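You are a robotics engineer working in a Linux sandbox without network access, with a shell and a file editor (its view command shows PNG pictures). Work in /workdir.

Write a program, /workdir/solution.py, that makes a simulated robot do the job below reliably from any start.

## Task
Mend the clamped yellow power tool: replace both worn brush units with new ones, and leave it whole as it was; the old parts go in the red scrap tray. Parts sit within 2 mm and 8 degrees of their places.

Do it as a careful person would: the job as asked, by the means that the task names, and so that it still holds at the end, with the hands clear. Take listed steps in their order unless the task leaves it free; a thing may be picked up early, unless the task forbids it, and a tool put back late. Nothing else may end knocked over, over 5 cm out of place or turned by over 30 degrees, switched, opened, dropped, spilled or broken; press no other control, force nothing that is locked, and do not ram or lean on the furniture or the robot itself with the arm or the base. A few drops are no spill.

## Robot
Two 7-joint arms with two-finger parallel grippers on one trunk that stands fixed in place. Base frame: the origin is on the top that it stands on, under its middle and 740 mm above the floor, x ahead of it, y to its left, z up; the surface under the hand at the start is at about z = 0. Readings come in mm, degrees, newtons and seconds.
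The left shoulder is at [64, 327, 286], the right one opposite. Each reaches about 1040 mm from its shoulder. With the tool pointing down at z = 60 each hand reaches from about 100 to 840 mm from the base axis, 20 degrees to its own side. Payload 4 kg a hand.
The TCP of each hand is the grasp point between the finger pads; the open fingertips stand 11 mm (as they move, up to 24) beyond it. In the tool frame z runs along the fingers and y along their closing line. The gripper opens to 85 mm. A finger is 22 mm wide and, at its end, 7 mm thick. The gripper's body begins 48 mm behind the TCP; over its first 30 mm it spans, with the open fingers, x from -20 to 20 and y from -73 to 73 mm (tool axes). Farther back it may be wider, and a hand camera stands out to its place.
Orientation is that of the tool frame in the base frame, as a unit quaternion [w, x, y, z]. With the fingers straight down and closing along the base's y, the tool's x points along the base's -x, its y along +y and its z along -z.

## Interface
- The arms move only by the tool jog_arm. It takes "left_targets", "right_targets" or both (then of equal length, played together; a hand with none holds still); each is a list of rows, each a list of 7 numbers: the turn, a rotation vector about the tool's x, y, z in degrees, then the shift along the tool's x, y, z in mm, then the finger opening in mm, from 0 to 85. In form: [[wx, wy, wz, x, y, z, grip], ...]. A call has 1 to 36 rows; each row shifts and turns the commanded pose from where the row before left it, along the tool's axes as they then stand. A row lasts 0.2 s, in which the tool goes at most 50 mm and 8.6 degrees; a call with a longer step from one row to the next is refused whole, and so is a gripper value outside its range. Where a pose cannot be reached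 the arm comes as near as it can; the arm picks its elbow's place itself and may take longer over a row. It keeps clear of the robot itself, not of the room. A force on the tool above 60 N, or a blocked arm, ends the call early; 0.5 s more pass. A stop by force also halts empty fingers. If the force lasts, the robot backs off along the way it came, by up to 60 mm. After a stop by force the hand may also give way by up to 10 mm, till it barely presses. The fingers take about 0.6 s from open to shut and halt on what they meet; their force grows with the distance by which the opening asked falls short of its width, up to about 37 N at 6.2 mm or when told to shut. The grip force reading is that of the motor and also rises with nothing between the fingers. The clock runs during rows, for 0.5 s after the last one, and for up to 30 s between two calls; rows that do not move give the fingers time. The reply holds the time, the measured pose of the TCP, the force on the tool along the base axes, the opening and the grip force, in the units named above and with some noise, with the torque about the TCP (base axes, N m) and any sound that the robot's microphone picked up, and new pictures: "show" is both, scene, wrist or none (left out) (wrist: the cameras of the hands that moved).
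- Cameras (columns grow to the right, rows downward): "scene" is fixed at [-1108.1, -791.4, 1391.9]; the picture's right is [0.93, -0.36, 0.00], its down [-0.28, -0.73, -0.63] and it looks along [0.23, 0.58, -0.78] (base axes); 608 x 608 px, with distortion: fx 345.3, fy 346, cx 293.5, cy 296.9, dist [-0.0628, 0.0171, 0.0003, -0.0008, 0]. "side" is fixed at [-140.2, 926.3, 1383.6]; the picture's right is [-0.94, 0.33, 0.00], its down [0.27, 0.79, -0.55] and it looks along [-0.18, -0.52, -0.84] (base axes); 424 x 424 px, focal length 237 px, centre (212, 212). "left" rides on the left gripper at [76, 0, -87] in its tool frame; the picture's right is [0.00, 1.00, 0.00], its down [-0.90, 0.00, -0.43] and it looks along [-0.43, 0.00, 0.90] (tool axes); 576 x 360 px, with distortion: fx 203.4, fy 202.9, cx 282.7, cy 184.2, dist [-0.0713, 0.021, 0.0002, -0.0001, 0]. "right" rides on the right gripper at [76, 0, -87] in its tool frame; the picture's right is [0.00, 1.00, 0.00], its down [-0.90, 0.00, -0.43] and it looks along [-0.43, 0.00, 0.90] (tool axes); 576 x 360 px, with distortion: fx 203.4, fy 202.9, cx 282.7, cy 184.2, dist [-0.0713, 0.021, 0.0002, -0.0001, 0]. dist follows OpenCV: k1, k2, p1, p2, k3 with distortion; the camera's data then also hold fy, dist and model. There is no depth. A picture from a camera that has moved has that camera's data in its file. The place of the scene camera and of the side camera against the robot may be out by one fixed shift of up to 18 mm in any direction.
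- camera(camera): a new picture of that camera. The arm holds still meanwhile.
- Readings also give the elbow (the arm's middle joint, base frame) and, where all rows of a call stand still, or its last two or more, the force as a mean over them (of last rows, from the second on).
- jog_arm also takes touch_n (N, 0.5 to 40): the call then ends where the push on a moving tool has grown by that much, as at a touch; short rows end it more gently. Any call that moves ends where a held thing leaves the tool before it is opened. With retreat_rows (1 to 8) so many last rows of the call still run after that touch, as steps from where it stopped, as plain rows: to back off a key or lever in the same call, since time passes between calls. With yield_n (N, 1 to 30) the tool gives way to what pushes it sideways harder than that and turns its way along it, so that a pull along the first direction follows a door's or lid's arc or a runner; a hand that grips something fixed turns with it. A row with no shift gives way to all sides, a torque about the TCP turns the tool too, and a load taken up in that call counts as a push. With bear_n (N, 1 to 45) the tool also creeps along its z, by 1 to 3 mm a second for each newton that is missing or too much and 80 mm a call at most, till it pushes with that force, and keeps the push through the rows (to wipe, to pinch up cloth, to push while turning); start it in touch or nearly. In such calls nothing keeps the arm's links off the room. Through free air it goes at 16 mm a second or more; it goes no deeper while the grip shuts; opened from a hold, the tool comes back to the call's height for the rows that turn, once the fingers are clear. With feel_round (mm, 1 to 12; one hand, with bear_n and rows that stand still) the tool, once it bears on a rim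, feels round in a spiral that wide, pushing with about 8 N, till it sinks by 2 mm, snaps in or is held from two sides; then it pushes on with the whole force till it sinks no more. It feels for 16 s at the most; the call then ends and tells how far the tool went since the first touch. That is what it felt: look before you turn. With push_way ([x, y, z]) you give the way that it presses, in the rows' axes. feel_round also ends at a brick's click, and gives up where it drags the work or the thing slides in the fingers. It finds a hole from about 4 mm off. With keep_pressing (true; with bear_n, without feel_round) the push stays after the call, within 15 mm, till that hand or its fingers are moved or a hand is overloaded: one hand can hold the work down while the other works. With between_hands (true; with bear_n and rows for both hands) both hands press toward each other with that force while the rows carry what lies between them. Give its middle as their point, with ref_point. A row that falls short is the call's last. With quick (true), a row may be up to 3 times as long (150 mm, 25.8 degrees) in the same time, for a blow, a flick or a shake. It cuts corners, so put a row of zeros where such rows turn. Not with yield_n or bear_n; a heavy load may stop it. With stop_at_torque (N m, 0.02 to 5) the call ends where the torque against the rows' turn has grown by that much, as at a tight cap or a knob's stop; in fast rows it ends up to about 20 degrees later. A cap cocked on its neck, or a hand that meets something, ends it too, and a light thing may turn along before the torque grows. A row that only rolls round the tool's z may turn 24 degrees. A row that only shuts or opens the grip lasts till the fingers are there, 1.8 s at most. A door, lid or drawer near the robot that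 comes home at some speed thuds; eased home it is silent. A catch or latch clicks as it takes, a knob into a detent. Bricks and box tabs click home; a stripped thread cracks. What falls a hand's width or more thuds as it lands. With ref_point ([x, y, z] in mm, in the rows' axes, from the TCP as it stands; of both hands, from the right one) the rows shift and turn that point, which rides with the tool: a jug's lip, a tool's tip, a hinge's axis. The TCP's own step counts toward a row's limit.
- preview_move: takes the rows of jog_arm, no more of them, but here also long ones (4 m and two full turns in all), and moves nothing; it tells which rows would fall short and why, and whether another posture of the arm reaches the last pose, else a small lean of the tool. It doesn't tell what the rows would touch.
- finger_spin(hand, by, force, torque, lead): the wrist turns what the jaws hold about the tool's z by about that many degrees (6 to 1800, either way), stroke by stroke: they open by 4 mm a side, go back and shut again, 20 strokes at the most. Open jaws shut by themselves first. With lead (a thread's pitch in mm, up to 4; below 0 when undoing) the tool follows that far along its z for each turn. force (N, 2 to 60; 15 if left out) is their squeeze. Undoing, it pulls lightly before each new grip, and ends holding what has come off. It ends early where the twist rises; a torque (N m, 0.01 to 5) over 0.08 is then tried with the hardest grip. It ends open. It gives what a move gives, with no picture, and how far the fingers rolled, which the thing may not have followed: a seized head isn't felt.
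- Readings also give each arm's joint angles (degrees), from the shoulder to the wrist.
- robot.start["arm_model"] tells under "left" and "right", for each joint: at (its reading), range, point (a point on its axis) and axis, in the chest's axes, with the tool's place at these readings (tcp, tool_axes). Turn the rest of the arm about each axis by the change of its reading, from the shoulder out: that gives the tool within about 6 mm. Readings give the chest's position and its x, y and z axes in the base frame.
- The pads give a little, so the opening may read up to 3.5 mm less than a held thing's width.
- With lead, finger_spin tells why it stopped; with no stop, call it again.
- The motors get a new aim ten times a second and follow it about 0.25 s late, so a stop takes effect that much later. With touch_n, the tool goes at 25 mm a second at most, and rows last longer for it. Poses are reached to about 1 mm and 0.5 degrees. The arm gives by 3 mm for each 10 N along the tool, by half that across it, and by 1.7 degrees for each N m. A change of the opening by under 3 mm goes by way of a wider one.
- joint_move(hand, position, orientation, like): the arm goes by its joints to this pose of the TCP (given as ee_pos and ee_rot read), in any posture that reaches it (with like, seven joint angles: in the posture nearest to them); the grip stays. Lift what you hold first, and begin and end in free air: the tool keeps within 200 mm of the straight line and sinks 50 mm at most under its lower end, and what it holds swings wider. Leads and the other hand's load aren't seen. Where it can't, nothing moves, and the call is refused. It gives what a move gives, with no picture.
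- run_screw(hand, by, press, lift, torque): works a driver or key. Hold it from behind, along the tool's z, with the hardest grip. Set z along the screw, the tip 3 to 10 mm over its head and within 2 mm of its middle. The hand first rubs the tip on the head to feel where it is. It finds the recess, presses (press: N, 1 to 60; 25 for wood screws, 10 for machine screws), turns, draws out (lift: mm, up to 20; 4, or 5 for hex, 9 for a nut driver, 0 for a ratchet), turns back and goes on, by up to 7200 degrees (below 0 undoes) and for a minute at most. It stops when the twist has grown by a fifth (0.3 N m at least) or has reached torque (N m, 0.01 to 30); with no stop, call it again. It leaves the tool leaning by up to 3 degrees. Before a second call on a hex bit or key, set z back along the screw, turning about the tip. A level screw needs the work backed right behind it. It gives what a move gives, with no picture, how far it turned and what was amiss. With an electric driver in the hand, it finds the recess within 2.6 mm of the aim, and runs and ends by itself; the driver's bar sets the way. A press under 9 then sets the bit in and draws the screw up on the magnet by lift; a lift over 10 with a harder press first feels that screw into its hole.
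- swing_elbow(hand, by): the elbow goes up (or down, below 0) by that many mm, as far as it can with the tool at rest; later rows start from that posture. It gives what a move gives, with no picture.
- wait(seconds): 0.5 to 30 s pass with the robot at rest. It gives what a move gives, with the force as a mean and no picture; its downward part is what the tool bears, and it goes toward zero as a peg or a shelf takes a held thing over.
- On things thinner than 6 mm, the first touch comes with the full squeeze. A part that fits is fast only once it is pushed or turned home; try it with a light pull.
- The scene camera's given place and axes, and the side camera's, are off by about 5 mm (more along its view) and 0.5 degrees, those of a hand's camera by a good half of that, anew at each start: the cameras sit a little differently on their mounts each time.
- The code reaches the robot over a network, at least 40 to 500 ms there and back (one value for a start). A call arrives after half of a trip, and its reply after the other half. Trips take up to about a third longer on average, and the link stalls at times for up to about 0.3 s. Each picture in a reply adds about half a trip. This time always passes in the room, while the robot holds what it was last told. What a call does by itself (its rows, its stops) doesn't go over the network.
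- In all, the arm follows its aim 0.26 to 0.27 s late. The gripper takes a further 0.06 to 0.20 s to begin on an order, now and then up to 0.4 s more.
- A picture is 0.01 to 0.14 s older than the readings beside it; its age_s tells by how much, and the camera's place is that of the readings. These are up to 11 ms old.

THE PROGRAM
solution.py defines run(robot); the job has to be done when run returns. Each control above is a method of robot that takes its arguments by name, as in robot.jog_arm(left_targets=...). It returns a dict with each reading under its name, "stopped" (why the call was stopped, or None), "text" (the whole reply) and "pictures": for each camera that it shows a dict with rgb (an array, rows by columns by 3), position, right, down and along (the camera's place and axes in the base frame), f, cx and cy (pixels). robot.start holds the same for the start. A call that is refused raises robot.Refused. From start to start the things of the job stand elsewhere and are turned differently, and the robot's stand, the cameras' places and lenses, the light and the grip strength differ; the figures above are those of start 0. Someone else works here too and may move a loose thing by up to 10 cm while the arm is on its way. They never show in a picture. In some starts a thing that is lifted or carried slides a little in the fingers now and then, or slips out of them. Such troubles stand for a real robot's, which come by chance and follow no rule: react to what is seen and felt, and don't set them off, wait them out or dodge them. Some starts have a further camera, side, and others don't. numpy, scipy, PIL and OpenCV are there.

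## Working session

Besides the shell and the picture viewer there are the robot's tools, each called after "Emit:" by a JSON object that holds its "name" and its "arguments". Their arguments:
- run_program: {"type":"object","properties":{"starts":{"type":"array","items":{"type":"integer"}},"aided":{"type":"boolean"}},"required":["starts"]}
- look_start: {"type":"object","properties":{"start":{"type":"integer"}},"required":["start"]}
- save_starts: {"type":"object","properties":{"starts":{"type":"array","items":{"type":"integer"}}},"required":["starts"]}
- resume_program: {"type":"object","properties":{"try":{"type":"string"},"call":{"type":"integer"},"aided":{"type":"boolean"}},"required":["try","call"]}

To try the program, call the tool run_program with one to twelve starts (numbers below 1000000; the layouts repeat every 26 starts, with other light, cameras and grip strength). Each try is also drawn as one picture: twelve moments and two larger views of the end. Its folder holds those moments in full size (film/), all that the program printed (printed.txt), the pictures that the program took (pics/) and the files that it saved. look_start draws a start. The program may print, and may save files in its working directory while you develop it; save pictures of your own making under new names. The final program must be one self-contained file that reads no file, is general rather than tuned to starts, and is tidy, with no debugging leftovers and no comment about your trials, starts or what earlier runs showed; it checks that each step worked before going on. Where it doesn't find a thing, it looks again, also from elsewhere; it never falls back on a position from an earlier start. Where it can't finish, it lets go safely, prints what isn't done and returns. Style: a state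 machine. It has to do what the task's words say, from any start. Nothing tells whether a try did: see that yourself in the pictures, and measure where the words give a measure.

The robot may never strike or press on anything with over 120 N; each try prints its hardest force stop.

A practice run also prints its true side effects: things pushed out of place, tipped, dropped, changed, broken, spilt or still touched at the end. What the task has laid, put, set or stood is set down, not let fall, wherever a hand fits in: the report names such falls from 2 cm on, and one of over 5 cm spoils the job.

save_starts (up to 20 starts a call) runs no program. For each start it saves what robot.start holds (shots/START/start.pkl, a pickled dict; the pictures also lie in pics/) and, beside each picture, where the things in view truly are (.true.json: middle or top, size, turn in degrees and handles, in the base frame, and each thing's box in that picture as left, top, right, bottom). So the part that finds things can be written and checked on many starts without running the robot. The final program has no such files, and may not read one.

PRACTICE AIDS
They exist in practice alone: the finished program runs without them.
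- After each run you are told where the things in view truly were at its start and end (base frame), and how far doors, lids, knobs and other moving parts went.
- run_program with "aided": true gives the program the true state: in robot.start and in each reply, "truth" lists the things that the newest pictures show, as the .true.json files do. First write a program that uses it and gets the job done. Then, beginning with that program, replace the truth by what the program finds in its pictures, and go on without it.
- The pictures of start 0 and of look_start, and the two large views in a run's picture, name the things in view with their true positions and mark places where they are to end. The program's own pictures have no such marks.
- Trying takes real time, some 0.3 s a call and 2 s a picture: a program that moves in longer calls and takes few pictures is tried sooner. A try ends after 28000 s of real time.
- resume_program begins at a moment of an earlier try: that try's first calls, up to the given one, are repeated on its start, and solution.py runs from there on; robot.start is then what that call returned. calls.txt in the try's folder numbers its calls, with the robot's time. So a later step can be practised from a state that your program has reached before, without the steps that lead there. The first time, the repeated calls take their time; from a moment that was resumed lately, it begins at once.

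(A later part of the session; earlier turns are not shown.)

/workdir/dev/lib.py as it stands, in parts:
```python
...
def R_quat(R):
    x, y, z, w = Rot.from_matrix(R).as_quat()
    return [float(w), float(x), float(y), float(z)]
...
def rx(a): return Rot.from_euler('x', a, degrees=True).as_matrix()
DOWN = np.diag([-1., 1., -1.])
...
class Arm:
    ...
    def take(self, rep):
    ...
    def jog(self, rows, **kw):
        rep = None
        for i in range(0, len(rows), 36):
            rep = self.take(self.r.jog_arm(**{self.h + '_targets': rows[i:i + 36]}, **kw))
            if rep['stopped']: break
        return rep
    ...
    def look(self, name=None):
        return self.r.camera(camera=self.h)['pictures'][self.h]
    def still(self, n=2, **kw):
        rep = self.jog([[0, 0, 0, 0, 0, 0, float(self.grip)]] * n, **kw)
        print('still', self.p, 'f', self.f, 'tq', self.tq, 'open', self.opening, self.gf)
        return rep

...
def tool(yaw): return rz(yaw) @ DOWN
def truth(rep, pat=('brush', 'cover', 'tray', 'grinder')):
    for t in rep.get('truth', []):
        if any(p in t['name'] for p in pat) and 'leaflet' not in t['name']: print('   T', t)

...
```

Emit:
{"name": "run_program", "arguments": {"starts": [16], "aided": true}}

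```text
start 16: the program ran to its end; ended at 27 s after 38 calls; force stops 0; side effects: none; picture: runs/008_start16/film.png
truly, at the start (base frame, mm): tail cover middle [151.0, 5.0, 68.0], turned -90.0 degrees; scrap tray top [31.0, -210.0, 4.0], turned -93.0 degrees; grinder leaflet middle [492.0, 189.0, 133.0], turned -92.0 degrees; loose mains plug middle [427.0, -160.0, 12.0], turned -90.0 degrees; black mains lead middle [377.0, -194.0, 8.0]
truly, at the end (base frame, mm): tail cover middle [151.0, 5.0, 68.0], turned -90.0 degrees; scrap tray top [31.0, -210.0, 4.0], turned -93.0 degrees; black mains lead middle [377.0, -194.0, 8.0]; spares tray middle [17.0, 166.0, 4.0], turned -97.0 degrees; loose mains plug middle [427.0, -160.0, 12.0], turned -90.0 degrees; red scrap tray middle [31.0, -210.0, 11.0], turned -93.0 degrees; battery cell middle [224.0, -428.0, 14.0], turned 0.0 degrees; battery cell middle [224.0, -467.0, 14.0], turned 0.0 degrees; battery cell middle [224.0, -506.0, 14.0], turned 180.0 degrees; battery cell middle [138.0, -428.0, 14.0], turned 180.0 degrees; grinder leaflet middle [492.0, 189.0, 133.0], turned -92.0 degrees; battery cell middle [138.0, -467.0, 14.0], turned 180.0 degrees; battery cell middle [224.0, -545.0, 14.0], turned 0.0 degrees; cell rack middle [181.0, -505.0, 4.0], turned -90.0 degrees; battery cell middle [138.0, -506.0, 14.0], turned 0.0 degrees; battery cell middle [224.0, -584.0, 14.0], turned 0.0 degrees
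230, 30]] 
     every row is in reach
preview left [[150, 50, 220], [30, 140, 200], [17, 150, 35], [17, 195, 35]] 
     left hand would fall short: row 4 (row 4: joint 4 at its end (1 is at the shoulder); short by 45.0 mm and 0.0 degrees; no clear posture reaches the last pose from here; it does with the tool turned by [11.0, 10.0, 2.0] degrees about the base axes)
preview left [[150, 50, 220], [30, 140, 200], [17, 150, 35], [17, 195, 35]] 
     left hand would fall short: row 4 (row 4: joint 4 at its end (1 is at the shoulder); short by 43.0 mm and 0.0 degrees; no clear posture reaches the last pose from here; it does with the tool turned by [11.0, 10.0, 2.0] degrees about the base axes)
preview left [[150, 50, 220], [30, 140, 200], [17, 150, 35], [17, 195, 35]] 
     left hand would fall short: row 1, 2, 4 (row 1: joint 6, 7 at its end (1 is at the shoulder); short by 6.0 mm and 23.0 degrees; no clear posture reaches the last pose from here; it does with the tool turned by [15.0, 0.0, 0.0] degrees about the base axes)
preview left [[150, 50, 220], [30, 140, 200], [17, 150, 35], [17, 195, 35]] 
     left hand would fall short: row 4 (row 4: joint 4 at its end (1 is at the shoulder); short by 19.0 mm and 0.0 degrees; no clear posture reaches the last pose from here; it does with the tool turned by [11.0, 10.0, 3.0] degrees about the base axes)
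preview left [[150, 50, 220], [30, 140, 200], [17, 150, 35], [17, 195, 35]] 
     left hand would fall short: row 4 (row 4: joint 4 at its end (1 is at the shoulder); short by 18.0 mm and 0.0 degrees; no clear posture reaches the last pose from here; it does with the tool turned by [0.0, -14.0, -4.0] degrees about the base axes)
preview left [[150, 50, 220], [30, 140, 200], [17, 150, 35], [17, 195, 35]] 
     left hand would fall short: row 1, 2, 4 (row 1: joint 6, 7 at its end (1 is at the shoulder); short by 6.0 mm and 23.0 degrees; no clear posture reaches the last pose from here; it does with the tool turned by [15.0, 0.0, 0.0] degrees about the base axes)
preview left [[150, 50, 220], [30, 140, 200], [17, 150, 35], [17, 195, 35]] 
     every row is in reach
preview left [[150, 50, 220], [30, 140, 200], [17, 150, 35], [17, 195, 35]] 
     every row is in reach
preview left [[150, 50, 220], [30, 140, 200], [17, 150, 35], [17, 195, 35]] 
     left hand would fall short: row 1, 2 (row 1: joint 6, 7 at its end (1 is at the shoulder); short by 6.0 mm and 23.0 degrees; another posture of the arm reaches the last pose)
```

```bash
cd /workdir; cat runs/008_start16/printed.txt | cut -c1-330
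```

```text
go [230. -10. 300.] err [-0.8  3.1 -0.8] rot 0.00 f [-0.5  0.4 -0.5] open 85.0 0.1 q [57.0, 9.0, -6.0, 98.2, 1.0, 72.8, 116.7] None
go [170.  60. 220.] err [-2.7 -4.8  1.4] rot 0.11 f [0.7 0.4 0. ] open 85.0 0.2 q [68.3, 17.9, -7.8, 102.0, 2.8, 60.2, 102.9] None
preview right [[150, 100, 220], [17, 150, 200], [17, 150, 35], [17, 195, 35]] 
     every row is in reach
preview right [[150, 100, 220], [17, 150, 200], [17, 150, 35], [17, 195, 35]] 
     every row is in reach
preview right [[150, 100, 220], [17, 150, 200], [17, 150, 35], [17, 195, 35]] 
     right hand would fall short: row 4 (row 4: the arm would meet the robot's body; short by 9.0 mm and 0.0 degrees; no clear posture reaches the last pose from here; it does with the tool turned by [11.0, 11.0, 0.0] degrees about the base axes)
preview right [[150, 100, 220], [17, 150, 200], [17, 150, 35], [17, 195, 35]] 
     every row is in reach
preview right [[150, 100, 220], [17, 150, 200], [17, 150, 35], [17, 195, 35]] 
     every row is in reach
preview right [[150, 100, 220], [17, 150, 200], [17, 150, 35], [17, 195, 35]] 
     every row is in reach
preview right [[150, -50, 200], [60, -170, 150], [31, -200, 30]] 
     every row is in reach
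preview right [[150, -50, 200], [60, -170, 150], [31, -200, 30]] 
     every row is in reach
preview right [[150, -50, 200], [60, -170, 150], [31, -200, 30]] 
     every row is in reach
preview right [[150, -50, 200], [60, -170, 150], [31, -200, 30]] 
     every row is in reach
preview right [[150, -50, 200], [60, -170, 150], [31, -200, 30]] 
     every row is in reach
preview right [[150, -50, 200], [60, -170, 150], [31, -200, 30]] 
     every row is in reach
preview right [[150, -50, 200], [60, -170, 150], [31, -200, 30]] 
     every row is in reach
preview right [[150, -50, 200], [60, -170, 150], [31, -200, 30]] 
     every row is in reach
preview right [[150, -50, 200], [60, -170, 150], [31, -200, 30]] 
     every row is in reach
preview right [[150, -50, 200], [60, -170, 150], [31, -200, 30]] 
     every row is in reach
preview right [[150, -50, 200], [60, -170, 150], [31, -200, 30]] 
     every row is in reach
preview right [[150, -50, 200], [60, -170, 150], [31, -200, 30]] 
     every row is in reach
go [ 350. -300.  300.] err [ 2.8  4.8 -0.4] rot 0.00 f [0.1 0.  0.3] open 85.0 0.0 q [26.6, -1.2, 19.8, 109.2, 0.4, 71.9, 173.1] None
[250.  149.9 319.9] [43.4, -6.0, 0.3, 109.8, 0.0, 76.2, 136.7]
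go [170.   0. 220.] err [-0.8 -0.5 -0.4] rot 0.28 f [-1.7 -1.  -1. ] open 85.2 0.1 q [58.8, 12.2, -15.1, 110.7, 3.7, 57.6, 104.7] None
preview left [[150, -100, 220], [31, -190, 200], [31, -190, 30], [31, -230, 30]] 
     left hand would fall short: row 4 (row 4: the arm would meet the robot's body; short by 21.0 mm and 0.0 degrees; no clear posture reaches the last pose from here; it does with the tool turned by [-30.0, 0.0, 0.0] degrees about the base axes)
preview left [[150, -100, 220], [31, -190, 200], [31, -190, 30], [31, -230, 30]] 
     left hand would fall short: row 4 (row 4: the arm would meet the other arm; short by 13.0 mm and 0.0 degrees; no clear posture reaches the last pose from here; it does with the tool turned by [-15.0, 0.0, 0.0] degrees about the base axes)
preview left [[150, -100, 220], [31, -190, 200], [31, -190, 30], [31, -230, 30]] 
     left hand would fall short: row 2, 3, 4 (row 2: the arm would meet the other arm; short by 35.0 mm and 0.0 degrees; no clear posture reaches the last pose from here; it does with the tool turned by [0.0, -30.0, 0.0] degrees about the base axes)
preview left [[150, -100, 220], [31, -190, 200], [31, -190, 30], [31, -230, 30]] 
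     left hand would fall short: row 3, 4 (row 3: the arm would meet the other arm; short by 143.0 mm and 0.0 degrees; no clear posture reaches the last pose from here; it does with the tool turned by [-15.0, 0.0, 0.0] degrees about the base axes)
preview left [[150, -100, 220], [31, -190, 200], [31, -190, 30], [31, -230, 30]] 
     left hand would fall short: row 1, 2, 3, 4 (row 1: joint 6, 7 at its end (1 is at the shoulder); short by 23.0 mm and 39.0 degrees; no clear posture reaches the last pose from here; it does with the tool turned by [-21.0, -21.0, 0.0] degrees about the base axes)
preview left [[150, -100, 220], [31, -190, 200], [31, -190, 30], [31, -230, 30]] 
     every row is in reach
preview left [[150, 50, 220], [30, 140, 200], [17, 150, 35], [17, 195, 35]] 
     left hand would fall short: row 4 (row 4: joint 4 at its end (1 is at the shoulder); short by 45.0 mm and 0.0 degrees; no clear posture reaches the last pose from here; it does with the tool turned by [11.0, 10.0, 2.0] degrees about the base axes)
preview left [[150, 50, 220], [30, 140, 200], [17, 150, 35], [17, 195, 35]] 
     left hand would fall short: row 4 (row 4: joint 4 at its end (1 is at the shoulder); short by 43.0 mm and 0.0 degrees; no clear posture reaches the last pose from here; it does with the tool turned by [11.0, 10.0, 2.0] degrees about the base axes)
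preview left [[150, 50, 220], [30, 140, 200], [17, 150, 35], [17, 195, 35]] 
     left hand would fall short: row 1, 2, 4 (row 1: joint 6, 7 at its end (1 is at the shoulder); short by 6.0 mm and 23.0 degrees; no clear posture reaches the last pose from here; it does with the tool turned by [15.0, 0.0, 0.0] degrees about the base axes)
preview left [[150, 50, 220], [30, 140, 200], [17, 150, 35], [17, 195, 35]] 
     left hand would fall short: row 4 (row 4: joint 4 at its end (1 is at the shoulder); short by 19.0 mm and 0.0 degrees; no clear posture reaches the last pose from here; it does with the tool turned by [11.0, 10.0, 3.0] degrees about the base axes)
preview left [[150, 50, 220], [30, 140, 200], [17, 150, 35], [17, 195, 35]] 
     left hand would fall short: row 4 (row 4: joint 4 at its end (1 is at the shoulder); short by 18.0 mm and 0.0 degrees; no clear posture reaches the last pose from here; it does with the tool turned by [0.0, -14.0, -4.0] degrees about the base axes)
preview left [[150, 50, 220], [30, 140, 200], [17, 150, 35], [17, 195, 35]] 
     left hand would fall short: row 1, 2, 4 (row 1: joint 6, 7 at its end (1 is at the shoulder); short by 6.0 mm and 23.0 degrees; no clear posture reaches the last pose from here; it does with the tool turned by [15.0, 0.0, 0.0] degrees about the base axes)
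preview left [[150, 50, 220], [30, 140, 200], [17, 150, 35], [17, 195, 35]] 
     every row is in reach
preview left [[150, 50, 220], [30, 140, 200], [17, 150, 35], [17, 195, 35]] 
     every row is in reach
preview left [[150, 50, 220], [30, 140, 200], [17, 150, 35], [17, 195, 35]] 
     left hand would fall short: row 1, 2 (row 1: joint 6, 7 at its end (1 is at the shoulder); short by 6.0 mm and 23.0 degrees; another posture of the arm reaches the last pose)
```

```bash
cd /workdir; cat >> dev/lib.py <<'EOF'

class CArm(Arm):
    """tracks the commanded pose"""
    def __init__(self, robot, hand):
        super().__init__(robot, hand)
        self.cp, self.cR = self.p.copy(), self.R.copy()
    def path(self, poses, **kw):
        rows = []
        for p, R in poses:
            p = np.array(p, float)
            rows += self.rows(self.cp, self.cR, p, R, self.grip, kw.get('step', 40.), kw.get('turn', 8.))
            self.cp, self.cR = p, R
        kw.pop('step', None); kw.pop('turn', None)
        rep = self.jog(rows, **kw)
        e = Rot.from_matrix(self.R @ self.cR.T).as_rotvec(degrees=True)
        print('path', np.round(self.cp, 1), 'err', np.round(self.p - self.cp, 1), 'rot', np.round(e, 2), 'f', self.f, 'tq', self.tq, 'open', self.opening, self.gf, rep['stopped'], heard(rep))
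        if rep['stopped']: self.cp, self.cR = self.p.copy(), self.R.copy()
        return rep
    def to(self, p=None, R=None, grip=None, **kw):
        if grip is not None: self.grip = grip
        return self.path([(self.cp if p is None else p, self.cR if R is None else R)], **kw)
    def fine(self, p, R=None, n=4, tol=0.4):
        p = np.array(p, float)
        self.to(p, R)
        for i in range(n):
            e = p - self.p
            if np.linalg.norm(e) < tol: break
            self.to(self.cp + 0.7 * e)
def heard(rep):
    return [l for l in rep['text'].split('\n') if l.startswith('heard')]
EOF
cat > dev/e5.py <<'EOF'
def run(robot):
    a = CArm(robot, 'right')
    a.to([230, -10, 300], DOWN)
    rng = np.random.default_rng(0)
    P = np.array([168, 17, 150.])
    for mode in ('plain', 'slow', 'circle', 'axes', 'down', 'wait'):
        print(mode)
        for k in range(4):
            d = rng.normal(size=3); d *= 40 / np.linalg.norm(d); d[2] = abs(d[2])
            rows = [(P + d, DOWN), (P, DOWN)]
            if mode == 'slow':
                rows = [(P + d * s, DOWN) for s in (1, .5, .25, .12, .06, .03, 0)]
            if mode == 'circle':
                rows += [(P + r * np.array([np.cos(i * 1.57), np.sin(i * 1.57), np.sin(i * 2.2)]), DOWN) for i, r in enumerate(np.linspace(3, 0, 20))]
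            if mode == 'axes':
                rows += [(P + r * (-1) ** (i // 2) * np.array([1, 1, 1]), DOWN) for i, r in enumerate(np.linspace(2, 0, 20))]
            if mode == 'down':
                rows = [(P + d, DOWN), (P + [0, 0, 30], DOWN)] + [(P + [0, 0, z], DOWN) for z in range(27, -1, -3)]
            a.path(rows)
            if mode == 'wait':
                a.take(robot.wait(seconds=5)); print(np.round(a.p - a.cp, 1))
    print('descent')
    for k in range(2):
        a.to(P + [0, 0, 20])
        for z in range(18, -1, -2): a.to(P + [0, 0, z])
EOF
cat dev/lib.py dev/e5.py > solution.py
```

```text
(no output)
```

Emit:
{"name": "run_program", "arguments": {"starts": [16], "aided": true}}

```text
start 16: the program ran to its end; ended at 113 s after 51 calls; force stops 0; side effects: none; picture: runs/009_start16/film.png
truly, at the start (base frame, mm): tail cover middle [151.0, 5.0, 68.0], turned -90.0 degrees; scrap tray top [31.0, -210.0, 4.0], turned -93.0 degrees; grinder leaflet middle [492.0, 189.0, 133.0], turned -92.0 degrees; loose mains plug middle [427.0, -160.0, 12.0], turned -90.0 degrees; black mains lead middle [377.0, -194.0, 8.0]
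truly, at the end (base frame, mm): new brush unit middle [12.0, 144.0, 17.0], turned -101.0 degrees; new brush unit middle [20.0, 187.0, 17.0], turned -93.0 degrees; tail cover middle [151.0, 5.0, 68.0], turned -90.0 degrees; scrap tray top [31.0, -210.0, 4.0], turned -93.0 degrees; spares tray middle [17.0, 166.0, 4.0], turned -97.0 degrees; red scrap tray middle [31.0, -210.0, 11.0], turned -93.0 degrees; black mains lead middle [377.0, -194.0, 8.0]; loose mains plug middle [427.0, -160.0, 12.0], turned -90.0 degrees; grinder leaflet middle [492.0, 189.0, 133.0], turned -92.0 degrees
] f [ 0.1 -0.7 -1.3] tq [ 0.01 -0.01  0.  ] open 85.0 0.1 None []
path [168.  17. 166.] err [-0.6  1.3 -0.6] rot [0. 0. 0.] f [ 0.5 -0.1  0.6] tq [ 0.   -0.01  0.02] open 85.0 0.1 None []
path [168.  17. 164.] err [-0.8  1.2 -0.8] rot [0. 0. 0.] f [ 0.7 -0.5  0.3] tq [ 0.01 -0.03  0.03] open 85.0 0.0 None []
path [168.  17. 162.] err [ 0.   0.5 -0.7] rot [0. 0. 0.] f [ 0.   0.1 -0.5] tq [ 0.01  0.01 -0.04] open 85.0 0.0 None []
path [168.  17. 160.] err [ 0.1  0.7 -1.1] rot [0. 0. 0.] f [ 0.6  0.5 -0.2] tq [-0.02  0.01  0.  ] open 85.0 0.2 None []
path [168.  17. 158.] err [ 0.1  0.5 -0.2] rot [0. 0. 0.] f [ 0.5  0.2 -0.5] tq [ 0.    0.02 -0.01] open 85.0 0.0 None []
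path [168.  17. 156.] err [-0.4  1.1 -0.9] rot [0. 0. 0.] f [ 0.6 -0.3 -0.9] tq [ 0.02  0.01 -0.02] open 85.0 0.1 None []
path [168.  17. 154.] err [-0.6  0.9 -1. ] rot [0. 0. 0.] f [0.2 0.3 0.3] tq [0.01 0.01 0.  ] open 85.0 0.0 None []
path [168.  17. 152.] err [-0.7  1.8 -0.5] rot [ 0.    0.   -0.11] f [ 0.6 -0.1  0.1] tq [ 0.01 -0.01  0.02] open 85.0 0.1 None []
path [168.  17. 150.] err [-0.5  1.8 -0.4] rot [0. 0. 0.] f [ 0.4 -0.7 -0.2] tq [ 0.02  0.01 -0.01] open 85.0 0.2 None []
path [168.  17. 170.] err [-0.4  2.  -1.3] rot [ 0.11 -0.11  0.  ] f [ 0.1  0.5 -0.6] tq [ 0.01 -0.01  0.01] open 85.0 0.0 None []
path [168.  17. 168.] err [-0.4  2.  -1.6] rot [0. 0. 0.] f [ 0.1  0.  -0.1] tq [ 0.01 -0.02  0.02] open 85.0 0.2 None []
path [168.  17. 166.] err [-1.   0.8 -1.5] rot [0. 0. 0.] f [0.  0.  0.1] tq [ 0.    0.04 -0.01] open 85.0 0.1 None []
path [168.  17. 164.] err [-1.   0.6 -0.8] rot [0. 0. 0.] f [-0.3 -0.1 -0.4] tq [ 0.   -0.01  0.01] open 85.0 0.1 None []
path [168.  17. 162.] err [-1.   0.7 -1. ] rot [0. 0. 0.] f [ 0.6 -0.3 -0.4] tq [-0.02  0.01  0.  ] open 85.0 0.0 None []
path [168.  17. 160.] err [-0.9  0.9 -1.2] rot [0. 0. 0.] f [-0.1  0.9 -0.2] tq [ 0.03  0.01 -0.01] open 85.0 0.1 None []
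path [168.  17. 158.] err [-1.   0.5 -1.2] rot [0. 0. 0.] f [ 0.5 -0.8 -0.3] tq [0.01 0.02 0.  ] open 85.0 0.1 None []
path [168.  17. 156.] err [-1.3  0.6 -0.6] rot [0. 0. 0.] f [ 0.1 -0.9  0.6] tq [0. 0. 0.] open 85.0 0.0 None []
path [168.  17. 154.] err [-1.1  0.5 -0.8] rot [0. 0. 0.] f [-0.1  0.4  0.5] tq [0.01 0.03 0.  ] open 85.0 0.2 None []
path [168.  17. 152.] err [-0.6  1.3 -1.5] rot [0. 0. 0.] f [-0.4  0.1  0.3] tq [ 0.02  0.   -0.01] open 85.0 0.1 None []
path [168.  17. 150.] err [ 0.3  0.8 -1.6] rot [0. 0. 0.] f [-0.5  0.5  0.2] tq [ 0.   -0.03  0.  ] open 85.0 0.1 None []
```

```bash
cd /workdir; cat runs/009_start16/printed.txt | sed 's/ f \[.*//'
```

```text
path [230. -10. 300.] err [-1.8  2.1 -0.6] rot [ 0.11 -0.23  0.  ]
plain
path [168.  17. 150.] err [-1.9 -2.9 -3.7] rot [-0.11  0.    0.  ]
path [168.  17. 150.] err [-4.1 -3.5 -3.3] rot [-0.11  0.    0.  ]
path [168.  17. 150.] err [-0.8 -2.  -1.6] rot [ 0.11 -0.11  0.  ]
path [168.  17. 150.] err [-0.1  0.  -1.1] rot [0.   0.11 0.  ]
slow
path [168.  17. 150.] err [ 0.6  0.7 -1.3] rot [ 0.    0.   -0.11]
path [168.  17. 150.] err [-0.3  0.9  0. ] rot [0. 0. 0.]
path [168.  17. 150.] err [ 0.9  0.7 -0.5] rot [0. 0. 0.]
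path [168.  17. 150.] err [-0.2  0.2  1.1] rot [0. 0. 0.]
circle
path [168.  17. 150.] err [ 0.6  0.2 -0.3] rot [0. 0. 0.]
path [168.  17. 150.] err [ 0.   0.7 -0.6] rot [0. 0. 0.]
path [168.  17. 150.] err [ 0.1  0.5 -0.9] rot [0. 0. 0.]
path [168.  17. 150.] err [ 0.2  0.5 -0.3] rot [0. 0. 0.]
axes
path [168.  17. 150.] err [ 0.6  1.1 -0.2] rot [0. 0. 0.]
path [168.  17. 150.] err [-0.3  1.5 -0.6] rot [0. 0. 0.]
path [168.  17. 150.] err [-1.1  1.1 -0.9] rot [0. 0. 0.]
path [168.  17. 150.] err [-0.8  0.8 -0.2] rot [0. 0. 0.]
down
path [168.  17. 150.] err [ 0.7  0.2 -0.8] rot [0. 0. 0.]
path [168.  17. 150.] err [-0.4  0.2 -0.6] rot [0. 0. 0.]
path [168.  17. 150.] err [ 1.1  0.3 -0.6] rot [0. 0. 0.]
path [168.  17. 150.] err [-0.8  0.2 -1. ] rot [0. 0. 0.]
wait
path [168.  17. 150.] err [ 0.1  0.5 -3.3] rot [-0.11  0.    0.  ]
[ 0.4  0.8 -3.4]
path [168.  17. 150.] err [-0.9  2.5 -1.5] rot [0.11 0.11 0.  ]
[-1.1  2.4 -1.4]
path [168.  17. 150.] err [ 0.5  2.2 -0.5] rot [ 0.11 -0.11  0.  ]
[ 0.4  1.8 -0.6]
path [168.  17. 150.] err [-1.7  2.  -0.1] rot [0.   0.11 0.  ]
[-1.9  1.9  0. ]
descent
path [168.  17. 170.] err [-1.6  2.1 -0.4] rot [ 0.11  0.   -0.11]
path [168.  17. 168.] err [-1.5  1.8 -0.4] rot [0. 0. 0.]
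path [168.  17. 166.] err [-0.6  1.3 -0.6] rot [0. 0. 0.]
path [168.  17. 164.] err [-0.8  1.2 -0.8] rot [0. 0. 0.]
path [168.  17. 162.] err [ 0.   0.5 -0.7] rot [0. 0. 0.]
path [168.  17. 160.] err [ 0.1  0.7 -1.1] rot [0. 0. 0.]
path [168.  17. 158.] err [ 0.1  0.5 -0.2] rot [0. 0. 0.]
path [168.  17. 156.] err [-0.4  1.1 -0.9] rot [0. 0. 0.]
path [168.  17. 154.] err [-0.6  0.9 -1. ] rot [0. 0. 0.]
path [168.  17. 152.] err [-0.7  1.8 -0.5] rot [ 0.    0.   -0.11]
path [168.  17. 150.] err [-0.5  1.8 -0.4] rot [0. 0. 0.]
path [168.  17. 170.] err [-0.4  2.  -1.3] rot [ 0.11 -0.11  0.  ]
path [168.  17. 168.] err [-0.4  2.  -1.6] rot [0. 0. 0.]
path [168.  17. 166.] err [-1.   0.8 -1.5] rot [0. 0. 0.]
path [168.  17. 164.] err [-1.   0.6 -0.8] rot [0. 0. 0.]
path [168.  17. 162.] err [-1.   0.7 -1. ] rot [0. 0. 0.]
path [168.  17. 160.] err [-0.9  0.9 -1.2] rot [0. 0. 0.]
path [168.  17. 158.] err [-1.   0.5 -1.2] rot [0. 0. 0.]
path [168.  17. 156.] err [-1.3  0.6 -0.6] rot [0. 0. 0.]
path [168.  17. 154.] err [-1.1  0.5 -0.8] rot [0. 0. 0.]
path [168.  17. 152.] err [-0.6  1.3 -1.5] rot [0. 0. 0.]
path [168.  17. 150.] err [ 0.3  0.8 -1.6] rot [0. 0. 0.]
```

```bash
cd /workdir; cat > dev/e6.py <<'EOF'
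def run(robot):
    r = CArm(robot, 'right')
    r.to([350, -300, 330], DOWN)
    l = CArm(robot, 'left')
    l.take(robot.joint_move(hand='left', position=[220, 150, 330], orientation=R_quat(tool(90)), like=[45, 0, 0, 110, 0, 70, 45]))
    l.cp, l.cR = np.array([220, 150, 330.]), tool(90)
    l.to([151, 5, 130]); l.to([151, 5, 110], step=5); l.look()
    l.to([151, 5, 78], step=5); l.fine([151, 5, 78])
    l.to(grip=45); l.still()
    l.to([151, 5, 100], step=2)
    l.to([151, 5, 200]); l.to([230, 150, 330]); l.to([330, 480, 330]); print(l.q)
    r.to([200, -20, 250]); r.to([200, 17, 130]); r.to([227, 17, 100], step=8); r.look()
    for x in (168, 134):
        r.to([x, 17, 110], DOWN, grip=32, step=8); r.look()
        r.to([x, 17, 84], step=4); r.fine([x, 17, 84]); r.look()
        r.to(grip=5); r.still(); r.look()
        for k in range(12):
            r.to(r.cp + [0, 0, 2]); r.still(3)
        r.to([x, 17, 150]); truth(robot.camera(camera='right'), ['worn'])
        Rt = rx(-22) @ DOWN
        r.to([120, -120, 150], Rt); r.to([x - 120, -205, 80]); r.look()
        r.to([x - 120, -205, 20], touch_n=3); r.still(); truth(robot.camera(camera='right'), ['worn'])
        r.to(grip=32); r.still(); r.to(r.cp - 60 * Rt[:, 2]); truth(robot.camera(camera='right'), ['worn'])
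        r.to([120, -120, 150]); r.to([168, 17, 150], DOWN)
    r.to([168, 17, 100], grip=85, step=8); r.look()
    r.to([227, 17, 100], step=8); r.look()
    r.to([151, -55, 100], tool(-90), step=8); r.look()
    r.to([151, -20, 100], tool(-90), step=8); r.look()
    r.to([134, 17, 100], tool(-179), step=8); r.look()
    r.to([150, 100, 220], tool(-179)); r.to([17, 160, 200]); r.to([17, 160, 100]); r.look()
    r.to([-20, 165, 50], step=8); r.look()
    r.to([17, 165, 60], step=8); truth(robot.camera(camera='right'), ['new'])
    r.to([17, 150, 100], tool(-90)); r.to([17, 130, 60], step=8); r.look()
    r.to([17, 165, 100], tool(0)); r.to([17, 165, 60], step=8); r.look()
    r.to([50, 165, 40], step=8); r.look()
EOF
cat dev/lib.py dev/e6.py > solution.py
```

```text
(no output)
```

Emit:
{"name": "run_program", "arguments": {"starts": [16], "aided": true}}

```text
start 16: the program ran to its end; ended at 169 s after 147 calls; force stops 1, the hardest at 60 N; side effects: tail cover is still touched; picture: runs/010_start16/film.png
truly, at the start (base frame, mm): tail cover middle [151.0, 5.0, 68.0], turned -90.0 degrees; scrap tray top [31.0, -210.0, 4.0], turned -93.0 degrees; grinder leaflet middle [492.0, 189.0, 133.0], turned -92.0 degrees; loose mains plug middle [427.0, -160.0, 12.0], turned -90.0 degrees; black mains lead middle [377.0, -194.0, 8.0]
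truly, at the end (base frame, mm): new brush unit middle [12.0, 144.0, 17.0], turned -101.0 degrees; new brush unit middle [20.0, 187.0, 17.0], turned -93.0 degrees; tail cover middle [329.0, 482.0, 321.0], turned -90.0 degrees; worn brush unit middle [43.0, -220.0, 17.0], turned -90.0 degrees; worn brush unit middle [16.0, -220.0, 17.0], turned 90.0 degrees; scrap tray top [31.0, -210.0, 4.0], turned -93.0 degrees; spares tray middle [17.0, 166.0, 4.0], turned -97.0 degrees; fan cowl middle [96.0, 525.0, 21.0], turned -90.0 degrees; stator middle [208.0, 645.0, 33.0], turned -90.0 degrees; red scrap tray middle [31.0, -210.0, 11.0], turned -93.0 degrees; grinder leaflet middle [492.0, 189.0, 133.0], turned -92.0 degrees; motor leaflet middle [435.0, 830.0, 133.0], turned -90.0 degrees
': [4.0, 29.0]}
path [ 120. -120.  150.] err [-1.4  0.  -1.3] rot [0. 0. 0.] f [ 0.2 -0.3  0.1] tq [ 0.    0.   -0.01] open 31.8 0.0 None []
path [168.  17. 150.] err [0.2 2.1 0.1] rot [-0.46 -0.23 -0.11] f [-0.4 -0.7 -0.6] tq [ 0.02  0.   -0.02] open 31.8 0.1 None []
path [168.  17. 100.] err [ 0.3  0.3 -1.3] rot [-0.34 -0.23 -0.11] f [ 0.4 -0.6 -0.4] tq [-0.02 -0.01  0.01] open 85.3 0.0 None []
path [227.  17. 100.] err [-1.1 -0.6 -1.3] rot [-0.34 -0.23 -0.11] f [-0.6  0.6  0.3] tq [0.   0.   0.01] open 85.3 0.1 None []
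path [151. -55. 100.] err [-0.9 -0.2 -0.3] rot [ 0.   -0.16 -0.  ] f [ 0.5 -1.   0.1] tq [0.02 0.02 0.03] open 85.3 0.0 None []
path [151. -20. 100.] err [-1.6  0.  -0.9] rot [-0.24 -0.08  0.08] f [-0.2 -0.5  0. ] tq [0.02 0.   0.  ] open 85.3 0.0 None []
path [134.  17. 100.] err [-0.4  1.1  0. ] rot [-0.23  0.11  0.03] f [-0.4 -1.  -0.5] tq [ 0.01 -0.01 -0.01] open 85.3 0.0 None []
path [150. 100. 220.] err [-1.   1.9 -1.3] rot [-0.23 -0.    0.15] f [-0.5 -0.6 -0.8] tq [-0.03  0.01 -0.01] open 85.3 0.0 None []
path [ 17. 160. 200.] err [-2.  3.  0.] rot [-0.34 -0.    0.15] f [ 0.  -0.3  0.6] tq [-0.03  0.02  0.01] open 85.3 0.1 None []
path [ 17. 160. 100.] err [-3.1 -0.8 -2.7] rot [-0.34 -0.    0.15] f [ 0.2 -0.7  0.2] tq [-0.02  0.   -0.01] open 85.3 0.1 None []
path [-20. 165.  50.] err [ 0.3 -1.   1.8] rot [-0.23 -0.    0.15] f [-0.3 -0.7 -0.6] tq [-0.04 -0.03 -0.02] open 85.3 0.0 None []
path [ 17. 165.  60.] err [-0.2  0.3 -0.1] rot [-0.23  0.11  0.15] f [ 0.2  0.3 -0.4] tq [ 0.   -0.02 -0.02] open 85.3 0.1 None []
   T {'name': 'new brush unit', 'centre': [12.0, 144.0, 17.0], 'size': [16.0, 15.0, 25.0], 'yaw': -101.0, 'tilt': 0, 'foot_top_z': [4.0, 29.0]}
   T {'name': 'new brush unit', 'centre': [20.0, 187.0, 17.0], 'size': [16.0, 15.0, 25.0], 'yaw': -93.0, 'tilt': 0, 'foot_top_z': [4.0, 29.0]}
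path [ 17. 150. 100.] err [ 0.5  1.  -0.6] rot [-0.08 -0.24  0.16] f [ 1.6  0.1 -0.4] tq [ 0.02  0.02 -0.03] open 85.3 0.0 None []
path [ 17. 130.  60.] err [0.3 0.1 0. ] rot [-0.16 -0.32 -0.  ] f [-0.9  0.6 -0.1] tq [ 0.01  0.02 -0.01] open 85.3 0.0 None []
path [ 17. 165. 100.] err [ 0.7  1.  -1.5] rot [-0.34  0.    0.23] f [0.1 0.6 0.7] tq [-0.04  0.   -0.01] open 85.3 0.0 None []
path [ 17. 165.  60.] err [-0.7 -0.1 -1.8] rot [-0.23 -0.11 -0.11] f [ 0.6  0.3 -1. ] tq [-0.01 -0.01  0.06] open 85.3 0.1 None []
path [ 50. 165.  40.] err [ 0.5  1.5 -1.5] rot [-0.23 -0.11 -0.11] f [-0.1 -0.9 -0.3] tq [0.   0.01 0.01] open 85.3 0.0 None []
```

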